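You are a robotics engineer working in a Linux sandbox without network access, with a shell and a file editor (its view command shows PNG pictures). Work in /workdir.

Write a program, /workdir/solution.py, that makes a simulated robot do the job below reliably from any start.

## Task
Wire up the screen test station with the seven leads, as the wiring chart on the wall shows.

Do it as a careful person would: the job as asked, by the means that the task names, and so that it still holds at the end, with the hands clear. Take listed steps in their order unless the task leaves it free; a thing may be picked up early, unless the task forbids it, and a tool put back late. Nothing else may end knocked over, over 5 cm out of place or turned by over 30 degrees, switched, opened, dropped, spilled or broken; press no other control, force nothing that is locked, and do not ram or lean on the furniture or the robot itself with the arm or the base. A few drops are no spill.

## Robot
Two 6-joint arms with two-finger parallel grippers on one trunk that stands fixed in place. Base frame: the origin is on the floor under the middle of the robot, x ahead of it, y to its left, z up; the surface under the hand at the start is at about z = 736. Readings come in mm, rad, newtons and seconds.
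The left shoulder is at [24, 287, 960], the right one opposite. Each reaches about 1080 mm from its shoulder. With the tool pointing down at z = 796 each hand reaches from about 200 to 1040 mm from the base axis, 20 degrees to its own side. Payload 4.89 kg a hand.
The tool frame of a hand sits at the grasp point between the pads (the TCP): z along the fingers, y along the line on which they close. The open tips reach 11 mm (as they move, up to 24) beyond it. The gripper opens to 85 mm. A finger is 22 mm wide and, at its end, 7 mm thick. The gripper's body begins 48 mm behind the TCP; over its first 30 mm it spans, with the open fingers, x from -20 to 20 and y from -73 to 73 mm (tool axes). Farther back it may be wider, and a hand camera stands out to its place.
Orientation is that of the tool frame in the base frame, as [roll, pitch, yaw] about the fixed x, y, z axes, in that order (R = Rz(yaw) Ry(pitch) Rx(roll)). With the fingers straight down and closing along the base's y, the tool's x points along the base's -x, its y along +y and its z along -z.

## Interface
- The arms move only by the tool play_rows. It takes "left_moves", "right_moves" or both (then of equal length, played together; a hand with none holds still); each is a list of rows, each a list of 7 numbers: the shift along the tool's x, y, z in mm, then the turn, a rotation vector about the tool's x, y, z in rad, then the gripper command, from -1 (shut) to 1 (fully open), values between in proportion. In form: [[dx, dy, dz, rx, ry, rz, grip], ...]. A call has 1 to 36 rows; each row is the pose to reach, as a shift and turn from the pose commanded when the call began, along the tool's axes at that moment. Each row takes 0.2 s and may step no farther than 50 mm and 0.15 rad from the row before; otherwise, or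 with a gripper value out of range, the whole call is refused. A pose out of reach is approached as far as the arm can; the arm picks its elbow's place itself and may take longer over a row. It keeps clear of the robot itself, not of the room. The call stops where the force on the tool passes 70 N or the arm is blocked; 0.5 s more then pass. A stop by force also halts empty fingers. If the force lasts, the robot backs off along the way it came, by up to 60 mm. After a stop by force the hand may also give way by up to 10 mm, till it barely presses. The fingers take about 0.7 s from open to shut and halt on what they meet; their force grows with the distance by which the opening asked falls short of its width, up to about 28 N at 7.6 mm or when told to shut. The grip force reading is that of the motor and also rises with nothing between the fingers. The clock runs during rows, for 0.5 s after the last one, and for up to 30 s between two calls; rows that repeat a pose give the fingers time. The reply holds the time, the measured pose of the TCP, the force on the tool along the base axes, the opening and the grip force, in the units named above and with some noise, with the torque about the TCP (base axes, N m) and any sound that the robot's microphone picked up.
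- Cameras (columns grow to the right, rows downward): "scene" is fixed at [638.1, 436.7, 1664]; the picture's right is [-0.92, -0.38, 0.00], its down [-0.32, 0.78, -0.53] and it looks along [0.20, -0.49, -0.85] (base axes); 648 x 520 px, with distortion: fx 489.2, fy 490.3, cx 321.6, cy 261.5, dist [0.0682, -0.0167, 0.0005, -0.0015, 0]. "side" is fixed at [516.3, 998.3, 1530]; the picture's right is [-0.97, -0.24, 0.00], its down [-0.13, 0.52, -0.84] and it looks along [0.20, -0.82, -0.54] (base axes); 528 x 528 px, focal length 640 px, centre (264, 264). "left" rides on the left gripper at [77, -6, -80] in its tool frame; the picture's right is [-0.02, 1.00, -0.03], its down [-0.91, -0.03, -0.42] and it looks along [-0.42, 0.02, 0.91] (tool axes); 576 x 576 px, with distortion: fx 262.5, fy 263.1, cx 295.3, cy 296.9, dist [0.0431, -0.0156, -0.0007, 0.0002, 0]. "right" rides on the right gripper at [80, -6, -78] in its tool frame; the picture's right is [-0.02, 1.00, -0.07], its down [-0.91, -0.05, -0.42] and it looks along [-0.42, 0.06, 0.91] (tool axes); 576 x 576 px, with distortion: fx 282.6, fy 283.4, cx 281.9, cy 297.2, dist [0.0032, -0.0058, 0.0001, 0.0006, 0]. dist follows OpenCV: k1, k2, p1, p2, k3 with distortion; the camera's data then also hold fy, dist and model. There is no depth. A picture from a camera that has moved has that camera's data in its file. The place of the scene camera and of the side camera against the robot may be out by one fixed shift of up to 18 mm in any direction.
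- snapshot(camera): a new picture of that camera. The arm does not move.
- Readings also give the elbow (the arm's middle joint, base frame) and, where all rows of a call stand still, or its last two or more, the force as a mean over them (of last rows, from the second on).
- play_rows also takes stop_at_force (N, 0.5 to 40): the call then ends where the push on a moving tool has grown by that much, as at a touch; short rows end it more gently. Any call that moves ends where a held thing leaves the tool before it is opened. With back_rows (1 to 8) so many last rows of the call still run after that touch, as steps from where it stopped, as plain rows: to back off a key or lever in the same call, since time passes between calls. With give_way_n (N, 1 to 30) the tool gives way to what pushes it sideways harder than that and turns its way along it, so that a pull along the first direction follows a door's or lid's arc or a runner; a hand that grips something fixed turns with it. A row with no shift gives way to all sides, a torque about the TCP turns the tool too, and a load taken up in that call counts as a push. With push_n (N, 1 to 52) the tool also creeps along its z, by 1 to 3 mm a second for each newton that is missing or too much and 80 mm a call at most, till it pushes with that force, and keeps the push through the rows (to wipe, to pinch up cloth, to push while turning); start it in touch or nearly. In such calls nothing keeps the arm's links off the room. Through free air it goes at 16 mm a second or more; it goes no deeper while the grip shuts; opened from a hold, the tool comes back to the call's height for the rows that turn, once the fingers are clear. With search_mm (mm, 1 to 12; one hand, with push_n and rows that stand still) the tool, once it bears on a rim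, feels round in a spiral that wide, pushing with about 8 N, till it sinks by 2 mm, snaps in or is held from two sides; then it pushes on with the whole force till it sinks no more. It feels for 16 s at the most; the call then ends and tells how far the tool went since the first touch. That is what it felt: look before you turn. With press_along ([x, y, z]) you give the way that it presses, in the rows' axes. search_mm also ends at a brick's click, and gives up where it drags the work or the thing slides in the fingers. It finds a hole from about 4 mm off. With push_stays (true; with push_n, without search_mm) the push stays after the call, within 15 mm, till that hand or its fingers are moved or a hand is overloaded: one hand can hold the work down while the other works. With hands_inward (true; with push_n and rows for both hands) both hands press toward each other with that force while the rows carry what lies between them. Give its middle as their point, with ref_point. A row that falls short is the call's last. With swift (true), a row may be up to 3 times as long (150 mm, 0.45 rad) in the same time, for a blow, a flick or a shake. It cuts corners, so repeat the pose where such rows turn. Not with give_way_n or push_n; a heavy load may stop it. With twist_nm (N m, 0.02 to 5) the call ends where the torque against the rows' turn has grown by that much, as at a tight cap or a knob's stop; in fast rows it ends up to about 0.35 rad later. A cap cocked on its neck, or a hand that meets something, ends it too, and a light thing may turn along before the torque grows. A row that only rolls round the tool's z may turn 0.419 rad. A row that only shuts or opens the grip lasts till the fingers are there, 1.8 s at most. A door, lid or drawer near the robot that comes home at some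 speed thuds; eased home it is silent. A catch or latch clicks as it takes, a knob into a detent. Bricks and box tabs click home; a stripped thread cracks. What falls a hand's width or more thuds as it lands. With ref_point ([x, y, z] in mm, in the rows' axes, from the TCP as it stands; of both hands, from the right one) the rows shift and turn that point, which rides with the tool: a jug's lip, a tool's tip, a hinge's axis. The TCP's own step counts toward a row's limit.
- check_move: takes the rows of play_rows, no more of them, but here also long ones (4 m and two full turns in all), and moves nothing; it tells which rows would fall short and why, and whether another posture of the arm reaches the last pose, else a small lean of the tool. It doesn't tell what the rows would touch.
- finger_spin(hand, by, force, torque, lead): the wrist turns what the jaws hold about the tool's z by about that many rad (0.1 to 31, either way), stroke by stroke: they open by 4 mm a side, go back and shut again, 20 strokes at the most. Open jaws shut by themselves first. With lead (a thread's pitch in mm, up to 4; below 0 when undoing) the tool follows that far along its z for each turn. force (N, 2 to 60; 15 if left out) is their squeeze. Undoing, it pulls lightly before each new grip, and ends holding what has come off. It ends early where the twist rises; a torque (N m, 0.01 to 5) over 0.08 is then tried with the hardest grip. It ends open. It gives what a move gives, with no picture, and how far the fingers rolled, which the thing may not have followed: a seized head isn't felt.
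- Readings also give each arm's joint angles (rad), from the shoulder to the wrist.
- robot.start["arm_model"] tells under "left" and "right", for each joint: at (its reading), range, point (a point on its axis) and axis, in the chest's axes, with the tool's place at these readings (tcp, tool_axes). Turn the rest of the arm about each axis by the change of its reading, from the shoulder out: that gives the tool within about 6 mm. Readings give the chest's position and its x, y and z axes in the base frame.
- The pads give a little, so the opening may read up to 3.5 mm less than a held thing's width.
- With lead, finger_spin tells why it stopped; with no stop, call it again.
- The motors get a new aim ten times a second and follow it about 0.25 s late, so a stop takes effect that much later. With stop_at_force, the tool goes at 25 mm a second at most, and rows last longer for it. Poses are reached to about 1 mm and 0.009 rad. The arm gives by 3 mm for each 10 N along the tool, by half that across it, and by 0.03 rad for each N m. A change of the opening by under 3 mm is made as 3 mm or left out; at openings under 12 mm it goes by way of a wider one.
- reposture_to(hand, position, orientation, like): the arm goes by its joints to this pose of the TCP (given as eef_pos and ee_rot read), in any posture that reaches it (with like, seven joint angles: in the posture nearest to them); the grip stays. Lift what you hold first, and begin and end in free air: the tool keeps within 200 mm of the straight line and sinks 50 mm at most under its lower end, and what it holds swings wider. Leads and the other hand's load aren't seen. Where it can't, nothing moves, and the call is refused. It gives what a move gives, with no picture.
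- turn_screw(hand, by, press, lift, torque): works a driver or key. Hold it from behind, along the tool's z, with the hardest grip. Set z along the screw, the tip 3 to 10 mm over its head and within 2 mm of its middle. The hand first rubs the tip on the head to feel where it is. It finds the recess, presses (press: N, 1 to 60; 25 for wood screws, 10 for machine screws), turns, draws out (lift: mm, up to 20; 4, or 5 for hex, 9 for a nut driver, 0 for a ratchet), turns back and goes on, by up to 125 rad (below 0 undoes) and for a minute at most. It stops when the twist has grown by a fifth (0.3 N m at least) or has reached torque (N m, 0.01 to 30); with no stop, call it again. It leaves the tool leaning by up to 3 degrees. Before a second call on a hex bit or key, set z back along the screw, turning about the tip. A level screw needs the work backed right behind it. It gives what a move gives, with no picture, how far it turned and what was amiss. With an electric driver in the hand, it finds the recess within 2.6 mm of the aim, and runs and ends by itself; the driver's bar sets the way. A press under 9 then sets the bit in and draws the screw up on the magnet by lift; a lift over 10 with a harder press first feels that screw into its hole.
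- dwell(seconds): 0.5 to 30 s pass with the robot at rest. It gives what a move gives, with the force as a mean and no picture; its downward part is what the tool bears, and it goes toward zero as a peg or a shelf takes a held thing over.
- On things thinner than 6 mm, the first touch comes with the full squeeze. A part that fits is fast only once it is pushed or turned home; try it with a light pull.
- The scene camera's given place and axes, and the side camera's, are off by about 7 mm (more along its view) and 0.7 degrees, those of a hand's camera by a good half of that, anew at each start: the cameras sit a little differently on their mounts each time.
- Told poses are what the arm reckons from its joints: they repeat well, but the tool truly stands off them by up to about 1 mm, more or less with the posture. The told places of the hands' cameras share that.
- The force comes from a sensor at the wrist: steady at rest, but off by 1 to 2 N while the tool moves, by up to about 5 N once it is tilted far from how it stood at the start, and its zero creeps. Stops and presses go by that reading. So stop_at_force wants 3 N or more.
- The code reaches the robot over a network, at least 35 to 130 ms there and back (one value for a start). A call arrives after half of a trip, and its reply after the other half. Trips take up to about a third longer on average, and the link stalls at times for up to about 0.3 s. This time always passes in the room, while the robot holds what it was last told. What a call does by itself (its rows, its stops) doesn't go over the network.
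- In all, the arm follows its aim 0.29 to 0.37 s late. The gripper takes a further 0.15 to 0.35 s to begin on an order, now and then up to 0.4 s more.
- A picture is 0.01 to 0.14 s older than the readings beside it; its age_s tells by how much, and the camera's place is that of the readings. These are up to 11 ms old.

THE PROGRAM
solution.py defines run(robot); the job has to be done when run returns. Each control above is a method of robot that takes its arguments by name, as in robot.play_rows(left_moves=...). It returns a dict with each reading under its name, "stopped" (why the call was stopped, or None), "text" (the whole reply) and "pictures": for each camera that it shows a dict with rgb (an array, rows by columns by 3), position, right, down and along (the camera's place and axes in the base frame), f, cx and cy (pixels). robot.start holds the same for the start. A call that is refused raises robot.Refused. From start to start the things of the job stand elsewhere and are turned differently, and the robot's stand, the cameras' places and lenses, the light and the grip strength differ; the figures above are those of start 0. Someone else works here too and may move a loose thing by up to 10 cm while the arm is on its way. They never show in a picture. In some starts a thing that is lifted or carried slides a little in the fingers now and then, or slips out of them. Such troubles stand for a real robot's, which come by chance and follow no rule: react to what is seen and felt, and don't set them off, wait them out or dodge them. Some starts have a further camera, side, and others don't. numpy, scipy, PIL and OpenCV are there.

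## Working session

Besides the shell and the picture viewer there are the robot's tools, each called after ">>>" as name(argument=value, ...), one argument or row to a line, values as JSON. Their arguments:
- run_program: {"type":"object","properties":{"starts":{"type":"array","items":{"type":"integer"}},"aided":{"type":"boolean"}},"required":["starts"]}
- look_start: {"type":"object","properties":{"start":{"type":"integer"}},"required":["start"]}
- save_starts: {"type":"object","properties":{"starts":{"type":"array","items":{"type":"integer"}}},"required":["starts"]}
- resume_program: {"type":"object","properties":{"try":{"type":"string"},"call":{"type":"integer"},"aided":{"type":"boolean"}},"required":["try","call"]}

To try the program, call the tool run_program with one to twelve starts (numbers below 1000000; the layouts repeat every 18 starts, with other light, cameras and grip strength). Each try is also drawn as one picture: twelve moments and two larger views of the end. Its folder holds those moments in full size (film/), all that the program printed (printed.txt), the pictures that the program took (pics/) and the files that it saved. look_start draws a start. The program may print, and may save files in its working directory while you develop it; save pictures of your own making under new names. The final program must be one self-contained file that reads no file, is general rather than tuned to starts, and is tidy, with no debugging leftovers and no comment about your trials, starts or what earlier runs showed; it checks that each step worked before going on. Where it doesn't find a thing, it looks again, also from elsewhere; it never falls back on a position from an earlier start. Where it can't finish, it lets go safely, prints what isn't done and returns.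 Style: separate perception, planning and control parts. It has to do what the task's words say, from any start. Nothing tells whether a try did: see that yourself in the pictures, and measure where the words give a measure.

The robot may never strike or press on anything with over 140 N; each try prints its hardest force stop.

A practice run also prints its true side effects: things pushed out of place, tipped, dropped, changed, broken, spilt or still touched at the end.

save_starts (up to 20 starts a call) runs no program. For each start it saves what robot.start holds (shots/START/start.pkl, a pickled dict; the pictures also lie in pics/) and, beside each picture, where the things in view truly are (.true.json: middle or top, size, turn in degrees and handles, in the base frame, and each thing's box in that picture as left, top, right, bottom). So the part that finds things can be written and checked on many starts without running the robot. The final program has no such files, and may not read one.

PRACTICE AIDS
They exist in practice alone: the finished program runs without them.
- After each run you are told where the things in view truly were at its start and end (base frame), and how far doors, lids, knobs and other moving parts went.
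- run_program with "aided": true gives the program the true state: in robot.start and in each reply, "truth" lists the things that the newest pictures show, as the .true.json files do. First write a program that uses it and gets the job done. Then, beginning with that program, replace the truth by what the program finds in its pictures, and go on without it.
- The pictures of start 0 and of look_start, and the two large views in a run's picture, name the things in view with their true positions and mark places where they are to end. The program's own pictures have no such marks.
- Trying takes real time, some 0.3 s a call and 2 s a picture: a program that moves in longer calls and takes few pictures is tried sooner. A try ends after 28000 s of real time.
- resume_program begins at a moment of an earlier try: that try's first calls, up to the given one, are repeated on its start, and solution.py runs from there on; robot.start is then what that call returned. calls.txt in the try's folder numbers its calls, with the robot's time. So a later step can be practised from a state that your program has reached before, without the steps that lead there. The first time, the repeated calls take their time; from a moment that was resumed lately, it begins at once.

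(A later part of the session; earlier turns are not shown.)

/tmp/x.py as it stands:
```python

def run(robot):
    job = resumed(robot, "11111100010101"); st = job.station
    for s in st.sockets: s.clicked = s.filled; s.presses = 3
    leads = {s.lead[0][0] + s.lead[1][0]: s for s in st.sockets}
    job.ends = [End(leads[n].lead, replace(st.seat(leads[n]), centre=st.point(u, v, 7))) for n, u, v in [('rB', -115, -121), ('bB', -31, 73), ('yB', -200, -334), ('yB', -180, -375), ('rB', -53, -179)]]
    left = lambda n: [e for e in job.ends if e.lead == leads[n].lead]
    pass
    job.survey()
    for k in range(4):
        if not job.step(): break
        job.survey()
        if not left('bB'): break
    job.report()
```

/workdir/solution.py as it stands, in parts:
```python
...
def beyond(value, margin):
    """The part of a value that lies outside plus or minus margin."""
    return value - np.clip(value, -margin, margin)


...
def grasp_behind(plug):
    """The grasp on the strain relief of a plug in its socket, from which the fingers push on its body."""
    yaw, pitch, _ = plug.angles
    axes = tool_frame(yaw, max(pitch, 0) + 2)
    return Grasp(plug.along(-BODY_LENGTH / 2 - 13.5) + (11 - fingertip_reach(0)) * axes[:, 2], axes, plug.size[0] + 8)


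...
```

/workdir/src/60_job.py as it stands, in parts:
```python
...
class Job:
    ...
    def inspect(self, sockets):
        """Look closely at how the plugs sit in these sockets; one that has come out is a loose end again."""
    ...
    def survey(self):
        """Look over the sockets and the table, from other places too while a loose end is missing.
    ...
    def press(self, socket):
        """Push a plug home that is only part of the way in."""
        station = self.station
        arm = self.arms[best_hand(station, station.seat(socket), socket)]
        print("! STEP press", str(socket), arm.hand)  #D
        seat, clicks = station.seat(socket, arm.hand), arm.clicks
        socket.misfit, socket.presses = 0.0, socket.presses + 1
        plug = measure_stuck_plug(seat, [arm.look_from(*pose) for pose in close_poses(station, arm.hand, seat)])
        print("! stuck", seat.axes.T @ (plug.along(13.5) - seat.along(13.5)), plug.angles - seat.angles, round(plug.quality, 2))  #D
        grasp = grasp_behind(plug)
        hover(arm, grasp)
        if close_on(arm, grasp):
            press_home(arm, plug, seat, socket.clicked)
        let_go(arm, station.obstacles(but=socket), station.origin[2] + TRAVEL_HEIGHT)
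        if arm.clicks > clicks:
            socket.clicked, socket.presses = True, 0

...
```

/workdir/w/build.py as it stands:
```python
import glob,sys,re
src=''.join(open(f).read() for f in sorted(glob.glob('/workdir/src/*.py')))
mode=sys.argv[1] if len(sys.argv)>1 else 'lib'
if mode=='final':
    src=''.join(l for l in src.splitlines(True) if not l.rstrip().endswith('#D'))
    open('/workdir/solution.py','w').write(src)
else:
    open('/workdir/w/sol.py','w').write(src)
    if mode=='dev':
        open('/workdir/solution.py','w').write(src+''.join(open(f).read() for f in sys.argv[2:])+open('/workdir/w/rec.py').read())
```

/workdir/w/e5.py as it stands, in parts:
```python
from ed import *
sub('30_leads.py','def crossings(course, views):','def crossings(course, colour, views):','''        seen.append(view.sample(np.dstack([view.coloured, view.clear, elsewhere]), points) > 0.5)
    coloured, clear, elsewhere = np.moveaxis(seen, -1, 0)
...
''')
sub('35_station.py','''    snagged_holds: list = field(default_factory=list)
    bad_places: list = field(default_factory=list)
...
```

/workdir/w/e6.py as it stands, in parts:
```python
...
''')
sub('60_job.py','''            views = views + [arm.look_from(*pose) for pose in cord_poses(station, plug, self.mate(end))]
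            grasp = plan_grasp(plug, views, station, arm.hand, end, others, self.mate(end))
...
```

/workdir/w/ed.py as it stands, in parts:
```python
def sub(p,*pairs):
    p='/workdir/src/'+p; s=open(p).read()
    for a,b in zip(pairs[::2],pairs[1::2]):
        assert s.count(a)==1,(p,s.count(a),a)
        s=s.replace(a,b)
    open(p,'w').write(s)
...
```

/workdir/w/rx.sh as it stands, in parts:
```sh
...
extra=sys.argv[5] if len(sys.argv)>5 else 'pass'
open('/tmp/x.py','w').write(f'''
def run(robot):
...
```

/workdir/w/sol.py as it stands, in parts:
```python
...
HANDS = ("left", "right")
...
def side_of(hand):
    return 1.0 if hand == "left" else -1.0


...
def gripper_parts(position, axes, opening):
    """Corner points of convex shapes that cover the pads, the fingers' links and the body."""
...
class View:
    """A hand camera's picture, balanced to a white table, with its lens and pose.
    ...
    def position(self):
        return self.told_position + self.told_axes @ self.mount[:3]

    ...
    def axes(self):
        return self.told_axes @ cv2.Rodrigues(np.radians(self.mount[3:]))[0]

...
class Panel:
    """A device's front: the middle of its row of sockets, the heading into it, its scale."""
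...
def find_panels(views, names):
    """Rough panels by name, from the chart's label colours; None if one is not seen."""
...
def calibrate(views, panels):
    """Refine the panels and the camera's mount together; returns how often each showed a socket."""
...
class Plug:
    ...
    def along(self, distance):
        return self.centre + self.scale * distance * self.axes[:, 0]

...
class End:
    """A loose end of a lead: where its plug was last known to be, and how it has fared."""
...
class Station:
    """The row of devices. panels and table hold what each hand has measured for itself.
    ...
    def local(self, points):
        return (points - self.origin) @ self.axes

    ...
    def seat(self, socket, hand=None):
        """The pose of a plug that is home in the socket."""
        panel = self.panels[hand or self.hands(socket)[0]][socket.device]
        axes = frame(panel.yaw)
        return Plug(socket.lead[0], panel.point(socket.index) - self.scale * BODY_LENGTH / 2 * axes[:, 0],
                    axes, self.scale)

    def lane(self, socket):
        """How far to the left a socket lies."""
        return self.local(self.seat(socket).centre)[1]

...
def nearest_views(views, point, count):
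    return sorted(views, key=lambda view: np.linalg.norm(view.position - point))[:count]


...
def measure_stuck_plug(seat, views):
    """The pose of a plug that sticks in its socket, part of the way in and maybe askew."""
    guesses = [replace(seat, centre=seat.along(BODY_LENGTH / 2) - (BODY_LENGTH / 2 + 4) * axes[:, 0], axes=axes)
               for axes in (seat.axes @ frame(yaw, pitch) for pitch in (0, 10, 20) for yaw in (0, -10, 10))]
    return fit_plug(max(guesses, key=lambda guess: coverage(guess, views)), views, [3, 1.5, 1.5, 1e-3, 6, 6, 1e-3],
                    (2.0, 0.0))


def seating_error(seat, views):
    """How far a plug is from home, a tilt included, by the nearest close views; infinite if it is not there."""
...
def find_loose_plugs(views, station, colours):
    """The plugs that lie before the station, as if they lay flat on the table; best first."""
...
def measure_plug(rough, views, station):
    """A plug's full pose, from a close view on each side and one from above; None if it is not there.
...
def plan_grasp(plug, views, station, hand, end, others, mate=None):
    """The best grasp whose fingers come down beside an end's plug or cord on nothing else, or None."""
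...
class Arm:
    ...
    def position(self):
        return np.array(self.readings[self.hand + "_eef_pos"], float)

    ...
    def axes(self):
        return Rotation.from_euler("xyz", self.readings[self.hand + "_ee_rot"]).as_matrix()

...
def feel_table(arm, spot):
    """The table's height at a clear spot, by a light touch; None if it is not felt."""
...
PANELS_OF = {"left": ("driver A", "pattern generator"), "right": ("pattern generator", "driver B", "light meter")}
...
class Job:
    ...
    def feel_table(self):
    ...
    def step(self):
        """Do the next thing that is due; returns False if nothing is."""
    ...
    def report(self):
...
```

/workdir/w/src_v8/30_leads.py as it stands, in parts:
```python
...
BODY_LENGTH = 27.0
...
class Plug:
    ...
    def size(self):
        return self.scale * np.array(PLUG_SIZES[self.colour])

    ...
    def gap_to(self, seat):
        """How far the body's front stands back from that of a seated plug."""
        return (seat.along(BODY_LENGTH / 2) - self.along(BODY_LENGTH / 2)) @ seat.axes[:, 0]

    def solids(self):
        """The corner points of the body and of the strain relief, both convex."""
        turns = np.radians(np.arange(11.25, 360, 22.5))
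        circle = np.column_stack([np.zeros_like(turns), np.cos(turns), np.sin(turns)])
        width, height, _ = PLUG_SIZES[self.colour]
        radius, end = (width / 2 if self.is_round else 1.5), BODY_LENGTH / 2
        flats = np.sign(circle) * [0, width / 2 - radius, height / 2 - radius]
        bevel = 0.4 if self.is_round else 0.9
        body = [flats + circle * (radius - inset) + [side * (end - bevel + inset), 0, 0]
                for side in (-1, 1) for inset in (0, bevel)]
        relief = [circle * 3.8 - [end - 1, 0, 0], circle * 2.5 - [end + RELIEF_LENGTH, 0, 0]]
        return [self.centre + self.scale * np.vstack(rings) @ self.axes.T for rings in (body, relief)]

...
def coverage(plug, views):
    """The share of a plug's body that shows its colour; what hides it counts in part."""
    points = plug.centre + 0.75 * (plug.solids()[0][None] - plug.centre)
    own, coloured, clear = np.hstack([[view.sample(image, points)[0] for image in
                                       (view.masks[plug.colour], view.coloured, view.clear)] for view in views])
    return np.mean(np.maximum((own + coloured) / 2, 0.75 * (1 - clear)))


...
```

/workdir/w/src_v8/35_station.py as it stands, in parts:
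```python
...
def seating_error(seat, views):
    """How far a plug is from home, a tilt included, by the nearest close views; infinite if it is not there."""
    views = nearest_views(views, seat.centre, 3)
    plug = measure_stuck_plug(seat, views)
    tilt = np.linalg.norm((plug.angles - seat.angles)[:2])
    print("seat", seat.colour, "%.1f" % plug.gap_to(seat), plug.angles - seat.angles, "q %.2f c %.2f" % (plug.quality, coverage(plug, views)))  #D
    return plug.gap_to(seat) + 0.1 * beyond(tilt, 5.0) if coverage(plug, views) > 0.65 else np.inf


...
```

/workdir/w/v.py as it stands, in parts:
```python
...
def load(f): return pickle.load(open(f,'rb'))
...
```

View /workdir/runs/040_start115/film.png

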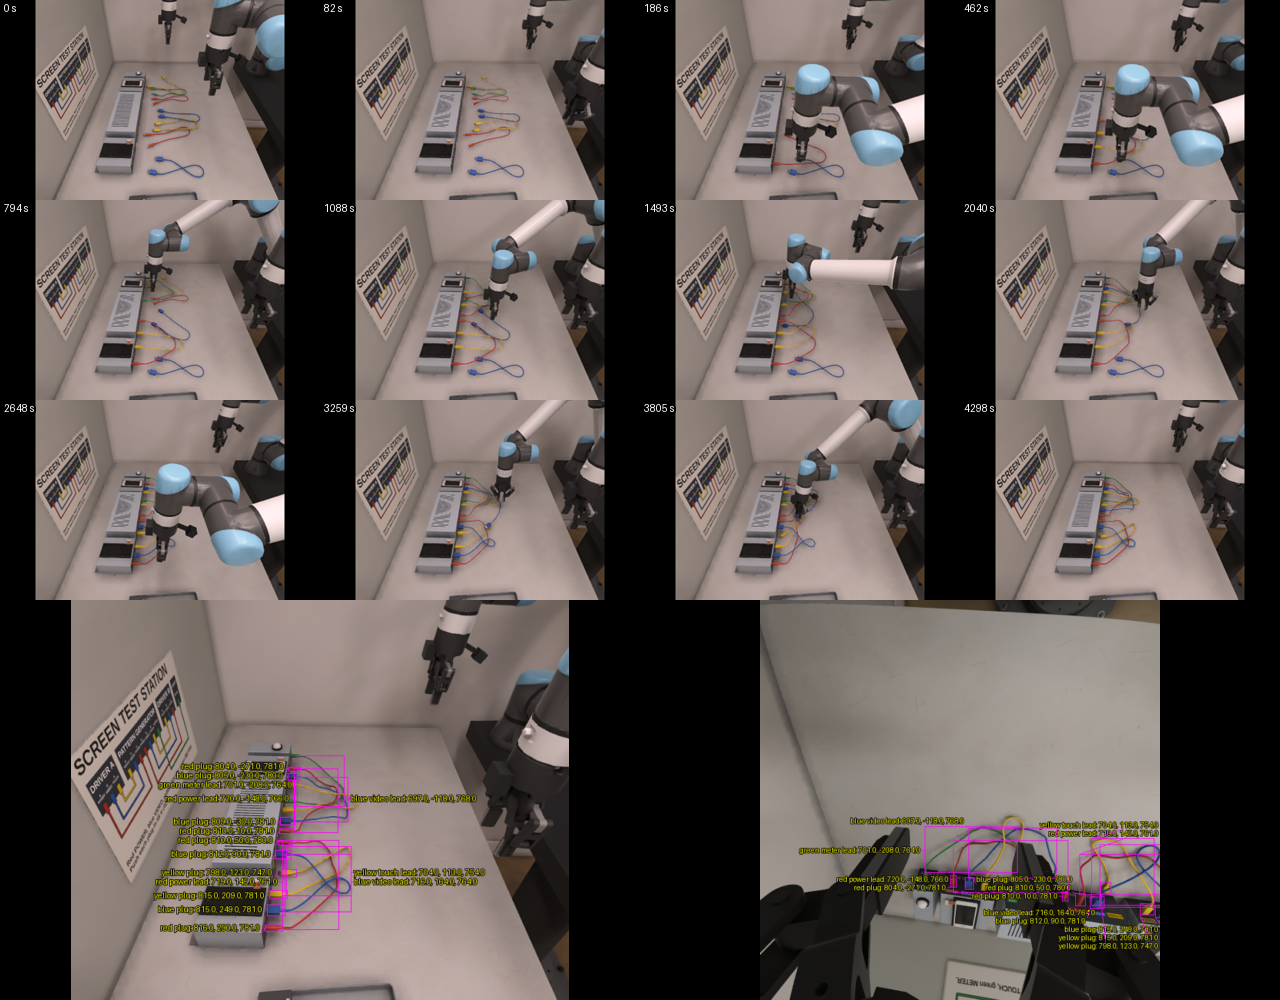

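```bash
cd /workdir/w && cat > pp.py <<'E'
import sys,glob,numpy as np,cv2
from PIL import Image
d=sys.argv[1]; ims=[]
for n in sys.argv[2:]:
    f=glob.glob(f'../runs/{d}/pics/{int(n):03d}_*.png')[0]
    a=np.array(Image.open(f).convert('RGB'))[::-1,::-1][96:,48:-48].copy()
    cv2.putText(a,f.split('/')[-1][:-4],(4,18),0,0.6,(255,255,0),2); ims.append(a)
while len(ims)%3: ims.append(0*ims[0])
Image.fromarray(np.vstack([np.hstack(ims[i:i+3]) for i in range(0,len(ims),3)])).save('o.png')
E
python3 pp.py 040_start115 1211 1324 1705 2112 2150 2186 2188 2190 2295
```

```text
(no output)
```

View /workdir/w/o.png

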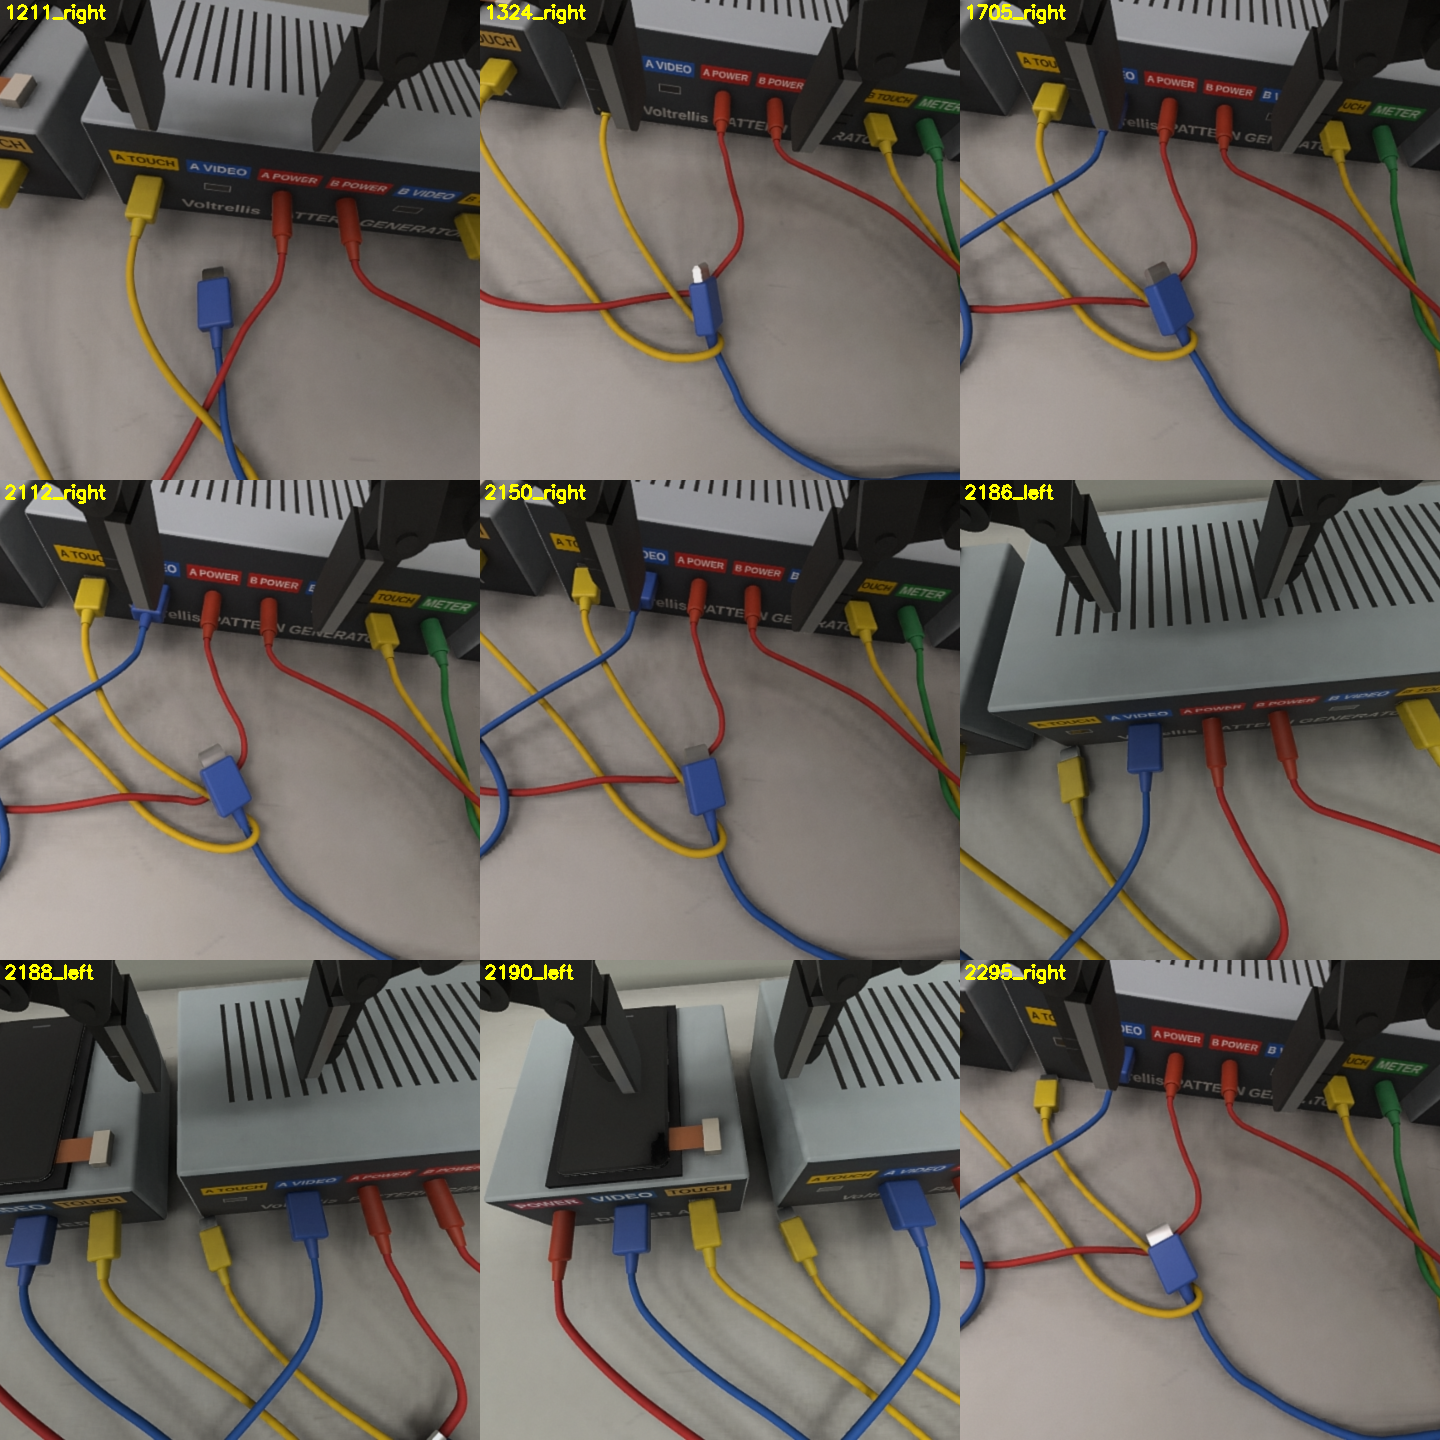

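>>> save_starts(
  starts=[115],
)

```text
shots/115: start.pkl, pics/000_scene.true.json, pics/000_right.true.json, pics/000_left.true.json, pics/000_side.true.json
```

```bash
cd /workdir/w && cat > fl.py <<'E'
import glob,os,json,pickle,numpy as np
from PIL import Image
from sol import *
np.set_printoptions(precision=1, suppress=True, linewidth=200, legacy='1.25')
class Final:
    def __init__(s,run,start):
        s.d=f'../runs/{run:03d}_start{start}'
        S=pickle.load(open(f'../shots/{start}/start.pkl','rb')); s.rel={}; s.mount={h:np.zeros(6) for h in HANDS}
        for h in HANDS:
            p=S['pictures'][h]; A=np.column_stack([p[k] for k in('right','down','along')])
            s.rel[h]=(A.T@(np.array(S[h+'_eef_pos'])-p['position']),A.T@Rotation.from_euler('xyz',S[h+'_ee_rot']).as_matrix())
        s.f={int(os.path.basename(f).split('_')[0]):f for f in glob.glob(s.d+'/pics/*.png') if not os.path.basename(f).startswith('000')}
        c=f'/tmp/final_{run}_{start}.pkl'
        if not os.path.exists(c):
            P={}
            for h in HANDS:
                V=[s.view(n,20) for n in sorted(s.f) if h in s.f[n] and n<75][1:14]
                P[h]=find_panels(V[:3],PANELS_OF[h]); calibrate(V,P[h])
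            pickle.dump((P,s.mount),open(c,'wb'))
        P,s.mount=pickle.load(open(c,'rb')); s.station=Station(P)
    def view(s,n,width=60):
        f=s.f[n]; h=f[:-4].split('_')[-1]; p=json.load(open(f[:-4]+'.json')); p['rgb']=np.array(Image.open(f).convert('RGB'))
        A=np.column_stack([p[k] for k in('right','down','along')])
        return View(p,s.mount[h],gripper_parts(p['position']+A@s.rel[h][0],A@s.rel[h][1],width))
E
python3 - <<'E'
from fl import *
F=Final(40,115); st=F.station; seat=st.seat(st.sockets[3],'left')
for ns in ((2186,2188,2190),(2195,2197,2199),(2219,2221,2223),(2459,2461,2463),(2597,2599,2601)):
    V=[F.view(n) for n in ns]; p=measure_stuck_plug(seat,V)
    print(ns,seat.axes.T@(p.along(13.5)-seat.along(13.5)),seating_error(seat,V))
E
grep -h '! stuck' ../runs/0[23]*/debug.txt | python3 -c "
import sys,re,numpy as np
A=np.array([[float(x) for x in re.findall(r'-?\d+\.\d*',l.split('stuck')[1])] for l in sys.stdin])
print(len(A)); print(np.percentile(A,[0,1,5,50,95,99,100],axis=0).round(1)); print(A[np.argsort(-np.hypot(A[:,1],A[:,2]))[:8]])"
```

```text
pattern generator 0.94 Panel(name='pattern generator', middle=array([828.,   4., 778.]), yaw=-2.0, scale=1.0)
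driver A 0.88 Panel(name='driver A', middle=array([836., 248., 778.]), yaw=-2.0, scale=1.0)
calib 84 rms 0.37 0.13 [ 0.4  0.9 -1.   0.4  0.2 -0.1] 1.007 [(array([828.8, 248.9, 781.5]), -0.67), (array([824.2,   9.2, 781.3]), -1.14)]
pattern generator 0.63 Panel(name='pattern generator', middle=array([824.,   8., 784.]), yaw=-2.0, scale=1.0)
driver B 0.65 Panel(name='driver B', middle=array([ 816., -232.,  784.]), yaw=-2.0, scale=1.0)
light meter 0.93 Panel(name='light meter', middle=array([ 816., -352.,  784.]), yaw=-2.0, scale=1.0)
calib 84 rms 0.47 0.19 [ 3.9 -2.7  9.4  0.  -0.2 -0.4] 1.007 [(array([824.5,   8.8, 780.2]), -1.33), (array([ 818.7, -231. ,  780.5]), -1.63), (array([ 816.5, -346. ,  780.1]), -1.63)]
seat yellow 9.9 [11.3  8.3 -5.3] q 0.76 c 1.00
(2186, 2188, 2190) [ -9.9  18.  -29.9] 10.81973217928795
seat yellow 9.9 [12.6  4.  -4.8] q 0.83 c 1.00
(2195, 2197, 2199) [ -9.9  18.4 -31.9] 10.686953295276854
seat yellow 9.8 [12.2  5.7 -5. ] q 0.81 c 1.00
(2219, 2221, 2223) [ -9.8  18.4 -30.7] 10.656326056389782
seat yellow 19.5 [19.5  8.4 -2.3] q 0.80 c 1.00
(2459, 2461, 2463) [-19.5  -6.6 -29.2] 21.092109301621935
seat yellow 14.8 [10.2 11.8 -0.1] q 0.76 c 0.99
(2597, 2599, 2601) [-14.8  -5.4 -27.5] 15.882060717961254
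131
[[ -8.6  -2.8 -30.7  -7.8 -13.   -0.1   0.8]
 [ -8.   -1.2 -21.4  -6.2  -8.4  -0.1   0.8]
 [ -4.9  -1.   -0.   -2.7  -2.4  -0.    0.8]
 [ -3.6   0.2   0.8   0.2   1.1   0.    0.9]
 [ -0.7   1.    1.4   2.6   4.2   0.    0.9]
 [ -0.4   1.2   1.7   4.4   5.9   0.1   1. ]
 [ -0.2   1.3   1.7   5.4  11.1   0.1   1. ]]
[[ -8.5   -2.8  -30.7   -0.9  -10.3    0.     0.87]
 [ -8.6   -1.3  -30.2   -1.4  -13.     0.     0.8 ]
 [ -4.2   -0.4    1.7    0.5   -2.2    0.     0.84]
 [ -3.8   -1.1    1.3    2.    -3.2    0.     0.92]
 [ -1.     0.     1.7    4.4    3.5   -0.1    0.89]
 [ -4.1    0.6    1.5   -3.7   -2.3   -0.1    0.9 ]
 [ -1.1   -0.2    1.6   -0.    -2.    -0.     0.92]
 [ -0.7    0.9    1.3   -0.2    2.6    0.     0.89]]
```

```bash
cd /workdir/w && python3 - <<'E'
from fl import *
F=Final(40,115); st=F.station
for k,s in enumerate(st.sockets): s.filled=k!=7
mate=st.seat(st.sockets[11])
N=sorted(F.f)
for first in (1207,1244,1282,1320,1365,1500,1542,1580,1701,1900,2108,2146,2291,2333):
    i=N.index(first); V=[F.view(n) for n in N[i:i+3]]
    more=[F.view(n) for n in N[i+3:i+7]]
    if more[0].position[2]<925: more=[]
    pl=[p for p in find_loose_plugs(V[2:],st,['blue'])]
    print('==',first)
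    if not pl: continue
    p,show=measure_plug(pl[0],V,st)
    g=plan_grasp(p,V+more,st,'right',End(('blue','B'),p),[],mate if more else None)
    print(st.local(p.centre),p.angles,round(p.quality,2),g.hold.along,g.firm,round(g.cost,1))
E
```

```text
== 1207
guess 3 [(8.1, -12, 0.94), (8.1, -12, 0.94), (8.1, -11, 0.94), (8.6, -7, 0.86), (7.7, -11, 0.89)]
covered [-35.5 -95.5]
grasps False -3:16.0/1.5 -6:20.6/2.8 -10:24.5/4.7 5:15.6/14.3 13:21.5/22.3 -27:42.6/15.5 -35:37.4/19.7 -43:52.9/42.3 -51:56.5/48.6 -59:48.2/35.9 -67:47.1/16.6 -75:60.5/16.1 -83:50.5/19.9 -91:42.7/29.4 -99:49.2/18.1 -107:71.0/10.6 -115:58.8/10.8 -123:42.7/10.8 -131:10.1/10.9 -139:10.2/11.0
[-61.4  73.3   8.1] [  8.   -9.4 -11.9] 0.94 -3 True 1.5
== 1244
guess 3 [(8.0, -11, 0.94), (8.0, -11, 0.94), (8.0, -10, 0.94), (8.7, -57, 0.59), (7.0, 51, 0.57)]
covered [ -35.5 -228.5 -260.5]
grasps False -3:0.0/0.8 -6:0.4/1.2 -10:0.9/1.7 5:11.4/10.8 13:19.7/11.8 -27:36.2/44.1 -35:50.2/32.2 -43:43.1/33.8 -51:35.5/32.4 -59:14.6/14.6 -67:17.0/14.1 -75:34.9/32.1 -83:31.5/24.2 -91:22.4/15.4 -99:10.9/10.3 -107:10.3/10.5 -115:10.5/10.7 -123:10.3/11.1 -131:10.9/11.7 -139:11.5/12.3 -124:10.4/11.2 -132:11.0/11.8 -140:11.6/12.4 -148:12.2/13.0 -156:12.7/13.5 -164:13.3/14.1 -172:13.7/14.5 -180:13.8/14.6 -188:13.9/14.7 -196:14.0/14.8 -204:14.1/14.9 -212:14.2/15.0 -220:24.4/15.1 -228:23.0/16.5 -236:39.0/28.9 -244:43.8/39.4 -252:51.6/48.8
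[-87.6  43.6   8. ] [  3.6  -9.6 -10.6] 0.94 -3 True 0.0
== 1282
guess 3 [(11.0, -6, 0.49), (10.4, -49, 0.5), (11.2, -6, 0.49), (9.6, -86, 0.92), (9.6, -86, 0.92)]
covered [ -27.5 -248.5 -252.5 -272.5 -276.5 -280.5]
grasps False -3:48.9/39.0 -6:43.5/36.5 -10:45.6/39.6 5:41.9/25.6 13:35.6/15.4 -27:26.0/12.4 -35:26.9/12.1 -43:10.1/10.9 -51:10.3/11.1 -59:10.5/11.3 -67:10.7/11.5 -75:10.9/11.7 -83:11.1/11.9 -91:11.3/12.1 -99:11.5/12.3 -107:11.7/12.5 -115:11.9/12.7 -123:12.0/12.8 -131:15.8/12.9 -139:14.5/13.1 -124:13.5/12.9 -132:12.2/13.0 -140:12.4/13.2 -148:13.0/13.8 -156:13.5/14.3 -164:14.1/14.9 -172:14.7/15.5 -180:15.3/16.1 -188:20.9/16.7 -196:36.6/16.8 -204:64.2/25.2 -212:78.2/36.7 -220:79.0/48.0 -228:55.3/43.3 -236:44.7/19.0 -244:64.5/17.8 -252:85.3/37.2
[-133.2   29.7    9.6] [  7.4   2.8 -86.1] 0.92 -43.5 False 10.1
== 1320
guess 3 [(15.8, -3, 0.51), (15.7, -3, 0.5), (17.2, 64, 0.83), (15.6, -89, 0.35), (17.2, 64, 0.83)]
covered [ -23.5 -236.5 -240.5 -272.5 -276.5]
grasps False -3:23.6/24.4 -6:17.5/18.3 -10:18.1/18.9 5:21.7/22.5 13:24.9/25.7 -27:29.4/13.4 -35:13.3/10.7 -43:10.1/10.9 -51:10.3/11.1 -59:10.5/11.3 -67:10.7/11.5 -75:10.9/11.7 -83:11.1/11.9 -91:11.3/12.1 -99:11.5/12.3 -107:11.7/12.5 -115:11.9/12.7 -123:12.0/12.8 -131:12.4/13.2 -139:13.0/13.8 -124:12.1/12.9 -132:12.5/13.3 -140:13.1/13.9 -148:13.7/14.5 -156:14.3/15.1 -164:14.8/15.6 -172:26.6/16.2 -180:43.5/16.6 -188:62.3/16.7 -196:79.2/24.1 -204:85.4/33.0 -212:93.3/38.0 -220:91.2/55.2 -228:92.0/47.4 -236:110.9/32.6 -244:116.6/39.1 -252:99.6/57.0
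[-147.6   36.7   17.2] [16.2 21.6 64.2] 0.83 -43.5 False 10.1
== 1365
guess 3 [(15.9, 48, 0.82), (12.9, -3, 0.59), (15.9, 48, 0.81), (11.7, -74, 0.36), (15.9, 48, 0.81)]
covered [ -23.5 -228.5 -232.5 -276.5]
grasps False -3:11.9/12.7 -6:10.9/11.7 -10:15.4/16.2 5:23.1/23.9 13:27.1/27.9 -27:34.8/17.3 -35:14.0/10.7 -43:10.1/10.9 -51:10.3/11.1 -59:10.5/11.3 -67:10.7/11.5 -75:10.9/11.7 -83:11.1/11.9 -91:11.3/12.1 -99:11.5/12.3 -107:11.7/12.5 -115:11.9/12.7 -123:12.3/13.1 -131:12.9/13.7 -139:13.5/14.3 -124:12.4/13.2 -132:13.0/13.8 -140:13.6/14.4 -148:14.2/15.0 -156:14.7/15.5 -164:18.2/16.1 -172:24.3/16.5 -180:28.9/16.6 -188:28.9/16.7 -196:37.6/29.1 -204:33.6/28.8 -212:37.8/31.8 -220:40.6/32.6 -228:51.2/32.7 -236:76.6/39.6 -244:81.3/38.8 -252:84.8/29.2
[-143.5   32.7   15.9] [21.9 21.8 47.7] 0.82 -43.5 False 10.1
== 1500
guess 3 [(12.6, -1, 0.87), (12.1, -49, 0.77), (12.6, -1, 0.88), (12.2, -50, 0.76), (13.7, 43, 0.63)]
covered [ -23.5 -256.5]
grasps False -3:35.2/36.0 -6:35.2/36.0 -10:39.5/40.3 5:23.8/24.6 13:14.7/15.4 -27:21.8/9.9 -35:7.9/8.7 -43:8.1/8.9 -51:8.3/9.1 -59:8.5/9.3 -67:8.7/9.5 -75:8.9/9.7 -83:9.1/9.9 -91:10.7/10.1 -99:16.8/10.3 -107:18.4/10.5 -115:17.2/10.7 -123:10.0/10.8 -131:10.1/10.9 -139:10.2/11.0 -124:10.1/10.9 -132:10.2/11.0 -140:10.3/11.1 -148:10.5/11.3 -156:15.4/11.9 -164:43.8/12.6 -172:70.1/13.1 -180:75.6/13.7 -188:55.2/19.9 -196:47.8/30.8 -204:35.2/28.2 -212:41.4/28.6 -220:36.6/21.4 -228:45.0/22.0 -236:52.2/20.4 -244:63.2/20.5 -252:76.9/27.8
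[-157.6   42.2   12.6] [50.4 25.5 -1.3] 0.87 -35.5 False 7.9
== 1542
guess 3 [(13.0, 7, 0.9), (12.4, -45, 0.72), (13.0, 8, 0.89), (12.3, -46, 0.73), (12.8, 53, 0.39)]
covered [ -23.5 -244.5 -252.5 -256.5 -276.5]
grasps False -3:25.0/25.8 -6:24.3/25.1 -10:32.0/32.8 5:20.9/21.8 13:21.2/22.0 -27:26.4/10.7 -35:10.1/8.7 -43:8.1/8.9 -51:8.3/9.1 -59:8.5/9.3 -67:8.7/9.5 -75:8.9/9.7 -83:9.1/9.9 -91:9.3/10.1 -99:9.5/10.3 -107:10.4/10.5 -115:10.6/10.7 -123:10.8/10.8 -131:10.1/10.9 -139:10.5/11.3 -124:10.1/10.9 -132:10.2/11.0 -140:10.6/11.4 -148:11.2/12.0 -156:25.6/12.6 -164:46.7/13.2 -172:52.4/13.8 -180:52.2/17.2 -188:39.3/29.9 -196:38.5/32.0 -204:41.8/29.2 -212:50.4/25.4 -220:39.6/15.8 -228:47.0/15.2 -236:59.5/19.1 -244:63.5/26.1 -252:76.2/36.6
[-146.4   32.3   13. ] [35.9 22.6  7.5] 0.9 -43.5 False 8.1
== 1580
guess 3 [(10.4, -5, 0.89), (10.3, -50, 0.83), (10.4, -5, 0.89), (10.5, -52, 0.82), (10.3, 49, 0.46)]
covered [ -23.5 -212.5 -216.5 -220.5 -248.5 -252.5]
grasps False -3:46.5/45.8 -6:40.8/41.6 -10:43.5/43.5 5:39.1/39.2 13:22.6/23.4 -27:22.8/17.2 -35:7.9/8.7 -43:8.1/8.9 -51:8.3/9.1 -59:8.5/9.3 -67:8.7/9.5 -75:8.9/9.7 -83:9.1/9.9 -91:9.3/10.1 -99:9.5/10.3 -107:10.0/10.8 -115:10.7/11.5 -123:11.3/12.1 -131:11.9/12.7 -139:12.5/13.3 -124:11.4/12.2 -132:12.0/12.8 -140:12.5/13.3 -148:13.1/13.9 -156:42.7/14.4 -164:70.5/14.5 -172:75.2/15.2 -180:58.5/21.8 -188:49.4/32.8 -196:57.0/36.2 -204:63.9/34.1 -212:56.0/25.7 -220:55.1/24.3 -228:65.0/23.7 -236:61.2/28.2 -244:67.8/34.3 -252:69.8/29.3
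[-155.1   37.2   10.4] [51.3 21.3 -4.9] 0.89 -35.5 False 7.9
== 1701
guess 3 [(17.3, 38, 0.91), (16.3, -60, 0.32), (17.3, 38, 0.91), (14.0, -48, 0.62), (17.3, 39, 0.91)]
covered [-216.5 -220.5 -252.5]
grasps False -3:8.9/9.7 -6:9.3/10.1 -10:19.2/20.0 5:20.9/21.7 13:27.0/27.8 -27:26.2/12.6 -35:14.7/10.1 -43:8.1/8.9 -51:8.3/9.1 -59:8.5/9.3 -67:8.7/9.5 -75:8.9/9.7 -83:9.1/9.9 -91:9.3/10.1 -99:9.5/10.3 -107:9.7/10.5 -115:10.4/11.2 -123:11.1/11.9 -131:11.6/12.4 -139:12.2/13.0 -124:11.1/11.9 -132:11.7/12.5 -140:12.3/13.1 -148:12.9/13.7 -156:13.5/14.3 -164:13.6/14.4 -172:13.7/14.5 -180:15.9/15.9 -188:26.9/24.8 -196:37.3/33.7 -204:46.7/38.2 -212:56.3/34.9 -220:48.6/27.2 -228:48.7/21.0 -236:57.3/18.4 -244:67.8/16.8 -252:66.4/14.0
[-134.9   23.5   17.3] [29.8 16.9 38.4] 0.91 -43.5 False 8.1
== 1900
guess 3 [(10.1, -4, 0.9), (9.8, -45, 0.85), (10.1, -3, 0.9), (9.9, -46, 0.86), (9.8, 51, 0.43)]
covered [ -23.5 -192.5 -212.5 -248.5]
grasps False -3:37.0/37.1 -6:41.1/41.1 -10:43.2/43.3 5:36.2/35.5 13:24.8/24.9 -27:23.0/19.0 -35:8.1/8.7 -43:8.1/8.9 -51:8.3/9.1 -59:8.5/9.3 -67:8.7/9.5 -75:8.9/9.7 -83:9.1/9.9 -91:9.8/10.6 -99:10.5/11.3 -107:11.2/12.0 -115:11.9/12.7 -123:12.5/13.3 -131:13.1/13.9 -139:13.2/14.0 -124:12.6/13.4 -132:13.2/14.0 -140:13.3/14.1 -148:15.5/14.2 -156:27.3/14.3 -164:30.3/14.4 -172:31.9/15.8 -180:28.1/22.5 -188:45.2/35.0 -196:57.8/43.9 -204:63.9/44.8 -212:58.4/37.1 -220:60.5/29.7 -228:64.0/37.1 -236:59.7/45.2 -244:68.1/38.7 -252:69.3/25.8
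[-150.8   31.4   10.1] [46.9 16.  -3.6] 0.9 -43.5 False 8.1
== 2108
guess 3 [(16.0, 8, 0.92), (15.3, -40, 0.76), (16.0, 9, 0.92), (15.4, -41, 0.76), (16.1, 54, 0.49)]
covered [-23.5 -27.5 -31.5]
grasps False -3:24.1/24.9 -6:12.8/13.6 -10:6.1/6.9 5:62.7/51.9 13:56.2/51.1 -27:30.9/18.1 -35:27.4/16.5 -43:9.5/8.9 -51:8.3/9.1 -59:8.5/9.3 -67:8.7/9.5 -75:8.9/9.7 -83:9.1/9.9 -91:9.3/10.1 -99:9.5/10.3 -107:9.7/10.5 -115:9.9/10.7 -123:10.0/10.8 -131:11.6/10.9 -139:16.8/11.0
[-122.7   18.6   16. ] [32.2 14.8  8.4] 0.92 -10 True 6.1
== 2146
guess 3 [(13.0, 18, 0.92), (12.5, -25, 0.75), (13.0, 18, 0.91), (10.2, -65, 0.5), (13.6, 56, 0.5)]
covered [ -27.5  -31.5 -172.5 -176.5 -216.5 -252.5 -264.5 -272.5]
grasps False -3:14.8/15.6 -6:9.4/10.2 -10:9.9/10.7 5:22.4/23.2 13:38.7/39.5 -27:28.9/13.2 -35:25.9/12.8 -43:12.2/8.9 -51:8.3/9.1 -59:8.5/9.3 -67:9.0/9.8 -75:9.7/10.5 -83:10.3/11.1 -91:11.0/11.8 -99:11.7/12.5 -107:12.4/13.2 -115:12.9/13.7 -123:13.0/13.8 -131:13.1/13.9 -139:13.2/14.0 -124:13.1/13.9 -132:13.2/14.0 -140:13.3/14.1 -148:13.4/14.2 -156:16.4/14.3 -164:45.7/14.4 -172:64.8/29.1 -180:83.3/31.1 -188:73.7/42.9 -196:72.8/41.3 -204:82.2/50.2 -212:68.2/46.3 -220:63.4/43.6 -228:69.3/33.9 -236:67.5/33.7 -244:79.3/27.5 -252:84.7/40.1
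[-137.2   22.2   13. ] [19.  15.5 17.9] 0.92 -51.5 False 8.3
== 2291
guess 3 [(12.8, 0, 0.94), (12.5, -33, 0.82), (12.8, 1, 0.94), (12.6, -38, 0.8), (13.1, 55, 0.51)]
covered [-27.5]
grasps False -3:1.4/2.2 -6:7.7/8.5 -10:18.6/19.4 5:32.5/24.2 13:45.2/36.8 -27:25.7/13.6 -35:17.4/10.1 -43:8.1/8.9 -51:8.3/9.1 -59:8.5/9.3 -67:8.7/9.5 -75:8.9/9.7 -83:9.1/9.9 -91:9.3/10.1 -99:9.5/10.3 -107:11.9/10.5 -115:15.0/10.7 -123:23.2/10.8 -131:26.9/10.9 -139:33.6/11.0
[-139.5   26.1   12.8] [32.7 12.8  0.5] 0.94 -3 True 1.4
== 2333
guess 3 [(13.5, 24, 0.92), (13.6, -21, 0.73), (13.5, 24, 0.92), (11.6, -42, 0.64), (13.7, 53, 0.51)]
covered [ -27.5  -31.5 -256.5]
grasps False -3:33.1/24.4 -6:13.9/20.5 -10:7.0/18.0 5:39.8/37.0 13:33.5/32.2 -27:31.9/13.9 -35:27.6/14.0 -43:21.2/8.9 -51:8.3/9.1 -59:8.5/9.3 -67:8.7/9.5 -75:8.9/9.7 -83:9.1/9.9 -91:9.3/10.1 -99:9.5/10.3 -107:9.7/10.5 -115:9.9/10.7 -123:10.0/10.8 -131:10.1/10.9 -139:10.2/11.0 -124:10.1/10.9 -132:10.2/11.0 -140:10.3/11.1 -148:10.5/11.3 -156:23.4/15.4 -164:35.5/26.3 -172:35.6/27.6 -180:27.6/28.2 -188:21.4/22.0 -196:26.1/24.5 -204:30.4/28.7 -212:41.4/37.3 -220:51.2/34.5 -228:50.9/35.6 -236:48.0/43.0 -244:41.2/33.5 -252:53.6/32.2
[-103.4   -2.9   13.5] [19.   7.9 24. ] 0.92 -10 True 7.0
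```

```bash
cd /workdir/w && cp ../solution.py solution_v8_final.py && python3 - <<'E'
from ed import *
sub('30_leads.py','''    def solids(self):
''','''    def sticks_in(self, seat):
        """Whether the tip is in the mouth of a seated plug's socket."""
        aside = (self.along(BODY_LENGTH / 2) - seat.centre) @ seat.axes[:, 1:]
        return self.gap_to(seat) < self.size[2] + 3 and np.linalg.norm(aside) < 8

    def solids(self):
''')
sub('35_station.py','''    tilt = np.linalg.norm((plug.angles - seat.angles)[:2])
''','','''    return plug.gap_to(seat) + 0.1 * beyond(tilt, 5.0) if coverage(plug, views) > 0.65 else np.inf
''','''    if not plug.sticks_in(seat) or coverage(plug, views) < 0.65:
        return np.inf
    tilt = np.linalg.norm((plug.angles - seat.angles)[:2])
    return plug.gap_to(seat) + 0.1 * beyond(tilt, 5.0)
''')
sub('60_job.py','''        grasp = grasp_behind(plug)
''','''        if not plug.sticks_in(seat):
            self.inspect([socket])
            return
        grasp = grasp_behind(plug)
''')
E
python3 build.py; cat mkx.py; cat res*.py 2>/dev/null | head -40; sed -n '/def inspect/,/def survey/p' ../src/60_job.py
```

```text
# usage: mkx.py 10/11 body.py  -> solution.py that resumes with the measured station
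import sys,re,subprocess
a,b=sys.argv[1].split('/'); d=f'/workdir/runs/{int(a):03d}_start{b}'
T=open(d+'/debug.txt').read()
ex=re.search(r'EXACT (.*)',T)[1]; tab={m[0]:float(m[1]) for m in re.findall(r'table (\w+) ([\d.]+)',T)}
pre=f'''
def resumed(robot, filled="0"*14):
    job = Job(robot); M, P = {ex}
    print("EXACT", (M, P))
    for h in HANDS: job.arms[h].mount[:] = M[h]; job.arms[h].opening = 0.0 if robot.start[h+"_gripper_force"] > 5 else job.arms[h].width
    job.station = Station({{h: {{n: Panel(n, np.array(m), y, k) for n, (m, y, k) in p.items()}} for h, p in P.items()}})
    job.station.table.update({tab})
    for h in HANDS: print("table", h, job.station.table[h])
    for s, c in zip(job.station.sockets, filled): s.filled = c == "1"
    return job
'''
open('/tmp/pre.py','w').write(pre)
subprocess.run(['python3','/workdir/w/build.py','dev','/tmp/pre.py',sys.argv[2]],check=True)
    def inspect(self, sockets):
        """Look closely at how the plugs sit in these sockets; one that has come out is a loose end again."""
        station = self.station
        for hand, arm in self.arms.items():
            own = [socket for socket in sockets if side_of(hand) * (station.lane(socket) + SOCKET_PITCH / 2) > 0]
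            views = [arm.look_from(*pose) for pose in inspection_poses(station, hand, own)] if own else []
            for socket in own:
                socket.misfit = seating_error(station.seat(socket, hand), views)
                if not socket.done: print("! doubts", str(socket), round(socket.misfit, 1))  #D
                if np.isinf(socket.misfit):
                    socket.filled = False
                    self.ends.append(End(socket.lead, station.seat(socket)))

    def survey(self):
```

>>> save_starts(
  starts=[108,109,110,111,112,113,114,116,117,118],
)

```text
shots/108: start.pkl, pics/000_scene.true.json, pics/000_right.true.json, pics/000_left.true.json, pics/000_side.true.json
shots/109: start.pkl, pics/000_scene.true.json, pics/000_right.true.json, pics/000_left.true.json, pics/000_side.true.json
shots/110: start.pkl, pics/000_scene.true.json, pics/000_right.true.json, pics/000_left.true.json, pics/000_side.true.json
shots/111: start.pkl, pics/000_scene.true.json, pics/000_right.true.json, pics/000_left.true.json, pics/000_side.true.json
shots/112: start.pkl, pics/000_scene.true.json, pics/000_right.true.json, pics/000_left.true.json, pics/000_side.true.json
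shots/113: start.pkl, pics/000_scene.true.json, pics/000_right.true.json, pics/000_left.true.json, pics/000_side.true.json
shots/114: start.pkl, pics/000_scene.true.json, pics/000_right.true.json, pics/000_left.true.json, pics/000_side.true.json
shots/116: start.pkl, pics/000_scene.true.json, pics/000_right.true.json, pics/000_left.true.json, pics/000_side.true.json
shots/117: start.pkl, pics/000_scene.true.json, pics/000_right.true.json, pics/000_left.true.json, pics/000_side.true.json
shots/118: start.pkl, pics/000_scene.true.json, pics/000_right.true.json, pics/000_left.true.json, pics/000_side.true.json
```

```bash
cd /workdir/w && python3 - <<'E'
from ed import *
sub('60_job.py','''            self.inspect([socket])
            return
''','''            return
''','''        """Push a plug home that is only part of the way in."""''','''        """Push a plug home that is only part of the way in; one that has come out is left to the next survey."""''')
E
python3 build.py; python3 - <<'E' 2>&1 | grep -v -E '^(calib|pattern|driver|light|seat)'
from fl import *
for run,s in [(39,k) for k in range(108,113)]+[(40,k) for k in range(113,119)]:
    F=Final(run,s); st=F.station; N=sorted(F.f)[-16:]; out=[]
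    for hand in HANDS:
        V=[F.view(n) for n in N if hand in F.f[n]]
        for so in st.sockets:
            if side_of(hand)*(st.lane(so)+20)>0:
                seat=st.seat(so,hand); p=measure_stuck_plug(seat,nearest_views(V,seat.centre,3))
                out.append((p.gap_to(seat),np.linalg.norm((p.along(13.5)-seat.centre)@seat.axes[:,1:]),p.sticks_in(seat)))
    o=np.array(out); print(s,'gaps',o[:,0],'max aside %.1f'%o[:,1].max(),'in',int(o[:,2].sum()))
E
```

```text
108 gaps [-0.7 -0.6 -0.2 -0.3  0.2 -0.4 -0.1 -0.1 -0.   0.5 -0.1 -0.6 -0.6 -0.1] max aside 1.2 in 14
109 gaps [-0.2 -0.4  0.3  0.  -0.2 -0.1  0.2  0.1  0.2 -0.  -0.2 -0.7  0.1 -0.6] max aside 2.0 in 14
110 gaps [-0.8 -0.7 -0.2 -0.4 -0.3 -0.1 -0.  -0.1  0.  -0.  -0.4 -0.5 -0.7  0.1] max aside 1.3 in 14
111 gaps [-1.4 -0.7 -0.2 -0.2 -0.3 -0.1  0.5 -0.   0.1 -0.1  0.4 -0.7 -0.8 -0.2] max aside 2.1 in 14
112 gaps [-0.2 -0.   0.4  0.3 -0.3 -0.3 -0.3 -0.2 -0.2 -0.5  0.3  0.4 -0.8 -0.2] max aside 1.3 in 14
113 gaps [-0.8 -1.  -0.2  0.3 -0.2  0.2 -0.2 -0.5 -0.2 -0.8 -0.2 -0.5 -0.5  0.2] max aside 1.1 in 14
114 gaps [-1.1 -0.9 -0.4 -0.4 -0.5 -0.5 -0.4 -0.5 -0.4 -0.7 -0.6 -0.9 -1.1  0.2] max aside 1.2 in 14
115 gaps [-1.1 -1.  -0.5 14.8 -0.5  0.5  0.1 -0.2  0.4  0.  -0.1 -0.  -0.7 -0.1] max aside 28.0 in 13
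116 gaps [-1.  -0.7 -0.3 -0.4 -0.5 -0.5 -0.4 -0.1 -0.1 -0.4 -0.5 -0.8 -0.9 -0.6] max aside 1.2 in 14
117 gaps [-1.3 -0.9 -0.4 -0.8 -1.  -0.5 -0.6 -0.3 -0.2 -0.6 -0.2 -0.6 -0.8 -0. ] max aside 1.2 in 14
118 gaps [-0.3 -0.5 -0.  -0.3 -0.1 -0.3 -0.3  0.   0.  -0.4 -0.6 -0.7 -0.6 -0.2] max aside 1.3 in 14
```

```bash
cd /workdir/w && python3 - <<'E' | tail -1
from fl import *
F=Final(40,115); st=F.station
M={h:m.tolist() for h,m in F.mount.items()}
P={h:{n:(p.middle.tolist(),float(p.yaw),float(p.scale)) for n,p in Q.items()} for h,Q in st.panels.items()}
open('/tmp/x.py','w').write(f'''
def run(robot):
    job = Job(robot); M, P = {M}, {P}
    print("EXACT", (M, P))
    for h in HANDS: job.arms[h].mount[:] = M[h]; job.arms[h].opening = job.arms[h].width
    job.station = st = Station({{h: {{n: Panel(n, np.array(m), y, k) for n, (m, y, k) in p.items()}} for h, p in P.items()}})
    for s in st.sockets: s.clicked = s.filled = True; s.presses = 3
    job.ends = []
    job.survey(); job.feel_table()
    for k in range(12):
        if not job.step(): break
        job.survey()
    job.report()
''')
print('ok')
E
python3 build.py dev /tmp/x.py
```

```text
ok
```

>>> resume_program(
  try="040_start115",
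  call=2541,
)

```text
start 115: the program ran to its end; ended at 4557 s after 180 calls; force stops 0; side effects: none; picture: runs/043_start115/film.png
truly, at the start (base frame, mm): blue video lead middle [617.0, 290.0, 745.0]; blue plug middle [716.0, 247.0, 747.0], turned -95.0 degrees; blue plug middle [745.0, 309.0, 747.0], turned -103.0 degrees; red power lead middle [651.0, 107.0, 745.0]; red plug middle [757.0, 175.0, 748.0], turned -63.0 degrees; red plug middle [778.0, 112.0, 748.0], turned -84.0 degrees; yellow touch lead middle [607.0, 45.0, 747.0]; yellow plug middle [732.0, 82.0, 747.0], turned -84.0 degrees; yellow plug middle [724.0, 38.0, 747.0], turned -80.0 degrees; blue video lead middle [587.0, -21.0, 745.0]; blue plug middle [705.0, -17.0, 747.0], turned -97.0 degrees; blue plug middle [711.0, -62.0, 747.0], turned -104.0 degrees; red power lead middle [632.0, -173.0, 744.0]; red plug middle [746.0, -125.0, 748.0], turned -60.0 degrees; red plug middle [751.0, -167.0, 748.0], turned -94.0 degrees; green meter lead middle [638.0, -241.0, 744.0]
truly, at the end (base frame, mm): blue video lead middle [715.0, 164.0, 765.0]; blue plug middle [812.0, 90.0, 781.0], turned -92.0 degrees; blue plug middle [815.0, 249.0, 781.0], turned -90.0 degrees; red power lead middle [720.0, 141.0, 762.0]; red plug middle [816.0, 290.0, 781.0], turned -89.0 degrees; red plug middle [810.0, 50.0, 780.0], turned -93.0 degrees; yellow touch lead middle [703.0, 136.0, 761.0]; yellow plug middle [815.0, 209.0, 781.0], turned -91.0 degrees; yellow plug middle [813.0, 130.0, 781.0], turned -91.0 degrees; blue video lead middle [697.0, -118.0, 768.0]; blue plug middle [809.0, -30.0, 781.0], turned -91.0 degrees; blue plug middle [805.0, -230.0, 780.0],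 turned -91.0 degrees; red power lead middle [720.0, -148.0, 766.0]; red plug middle [810.0, 10.0, 781.0], turned -91.0 degrees; red plug middle [804.0, -271.0, 781.0], turned -92.0 degrees; green meter lead middle [701.0, -208.0, 764.0]
[180] All seven leads are plugged in as the chart shows.
real 309 cpu 24
```

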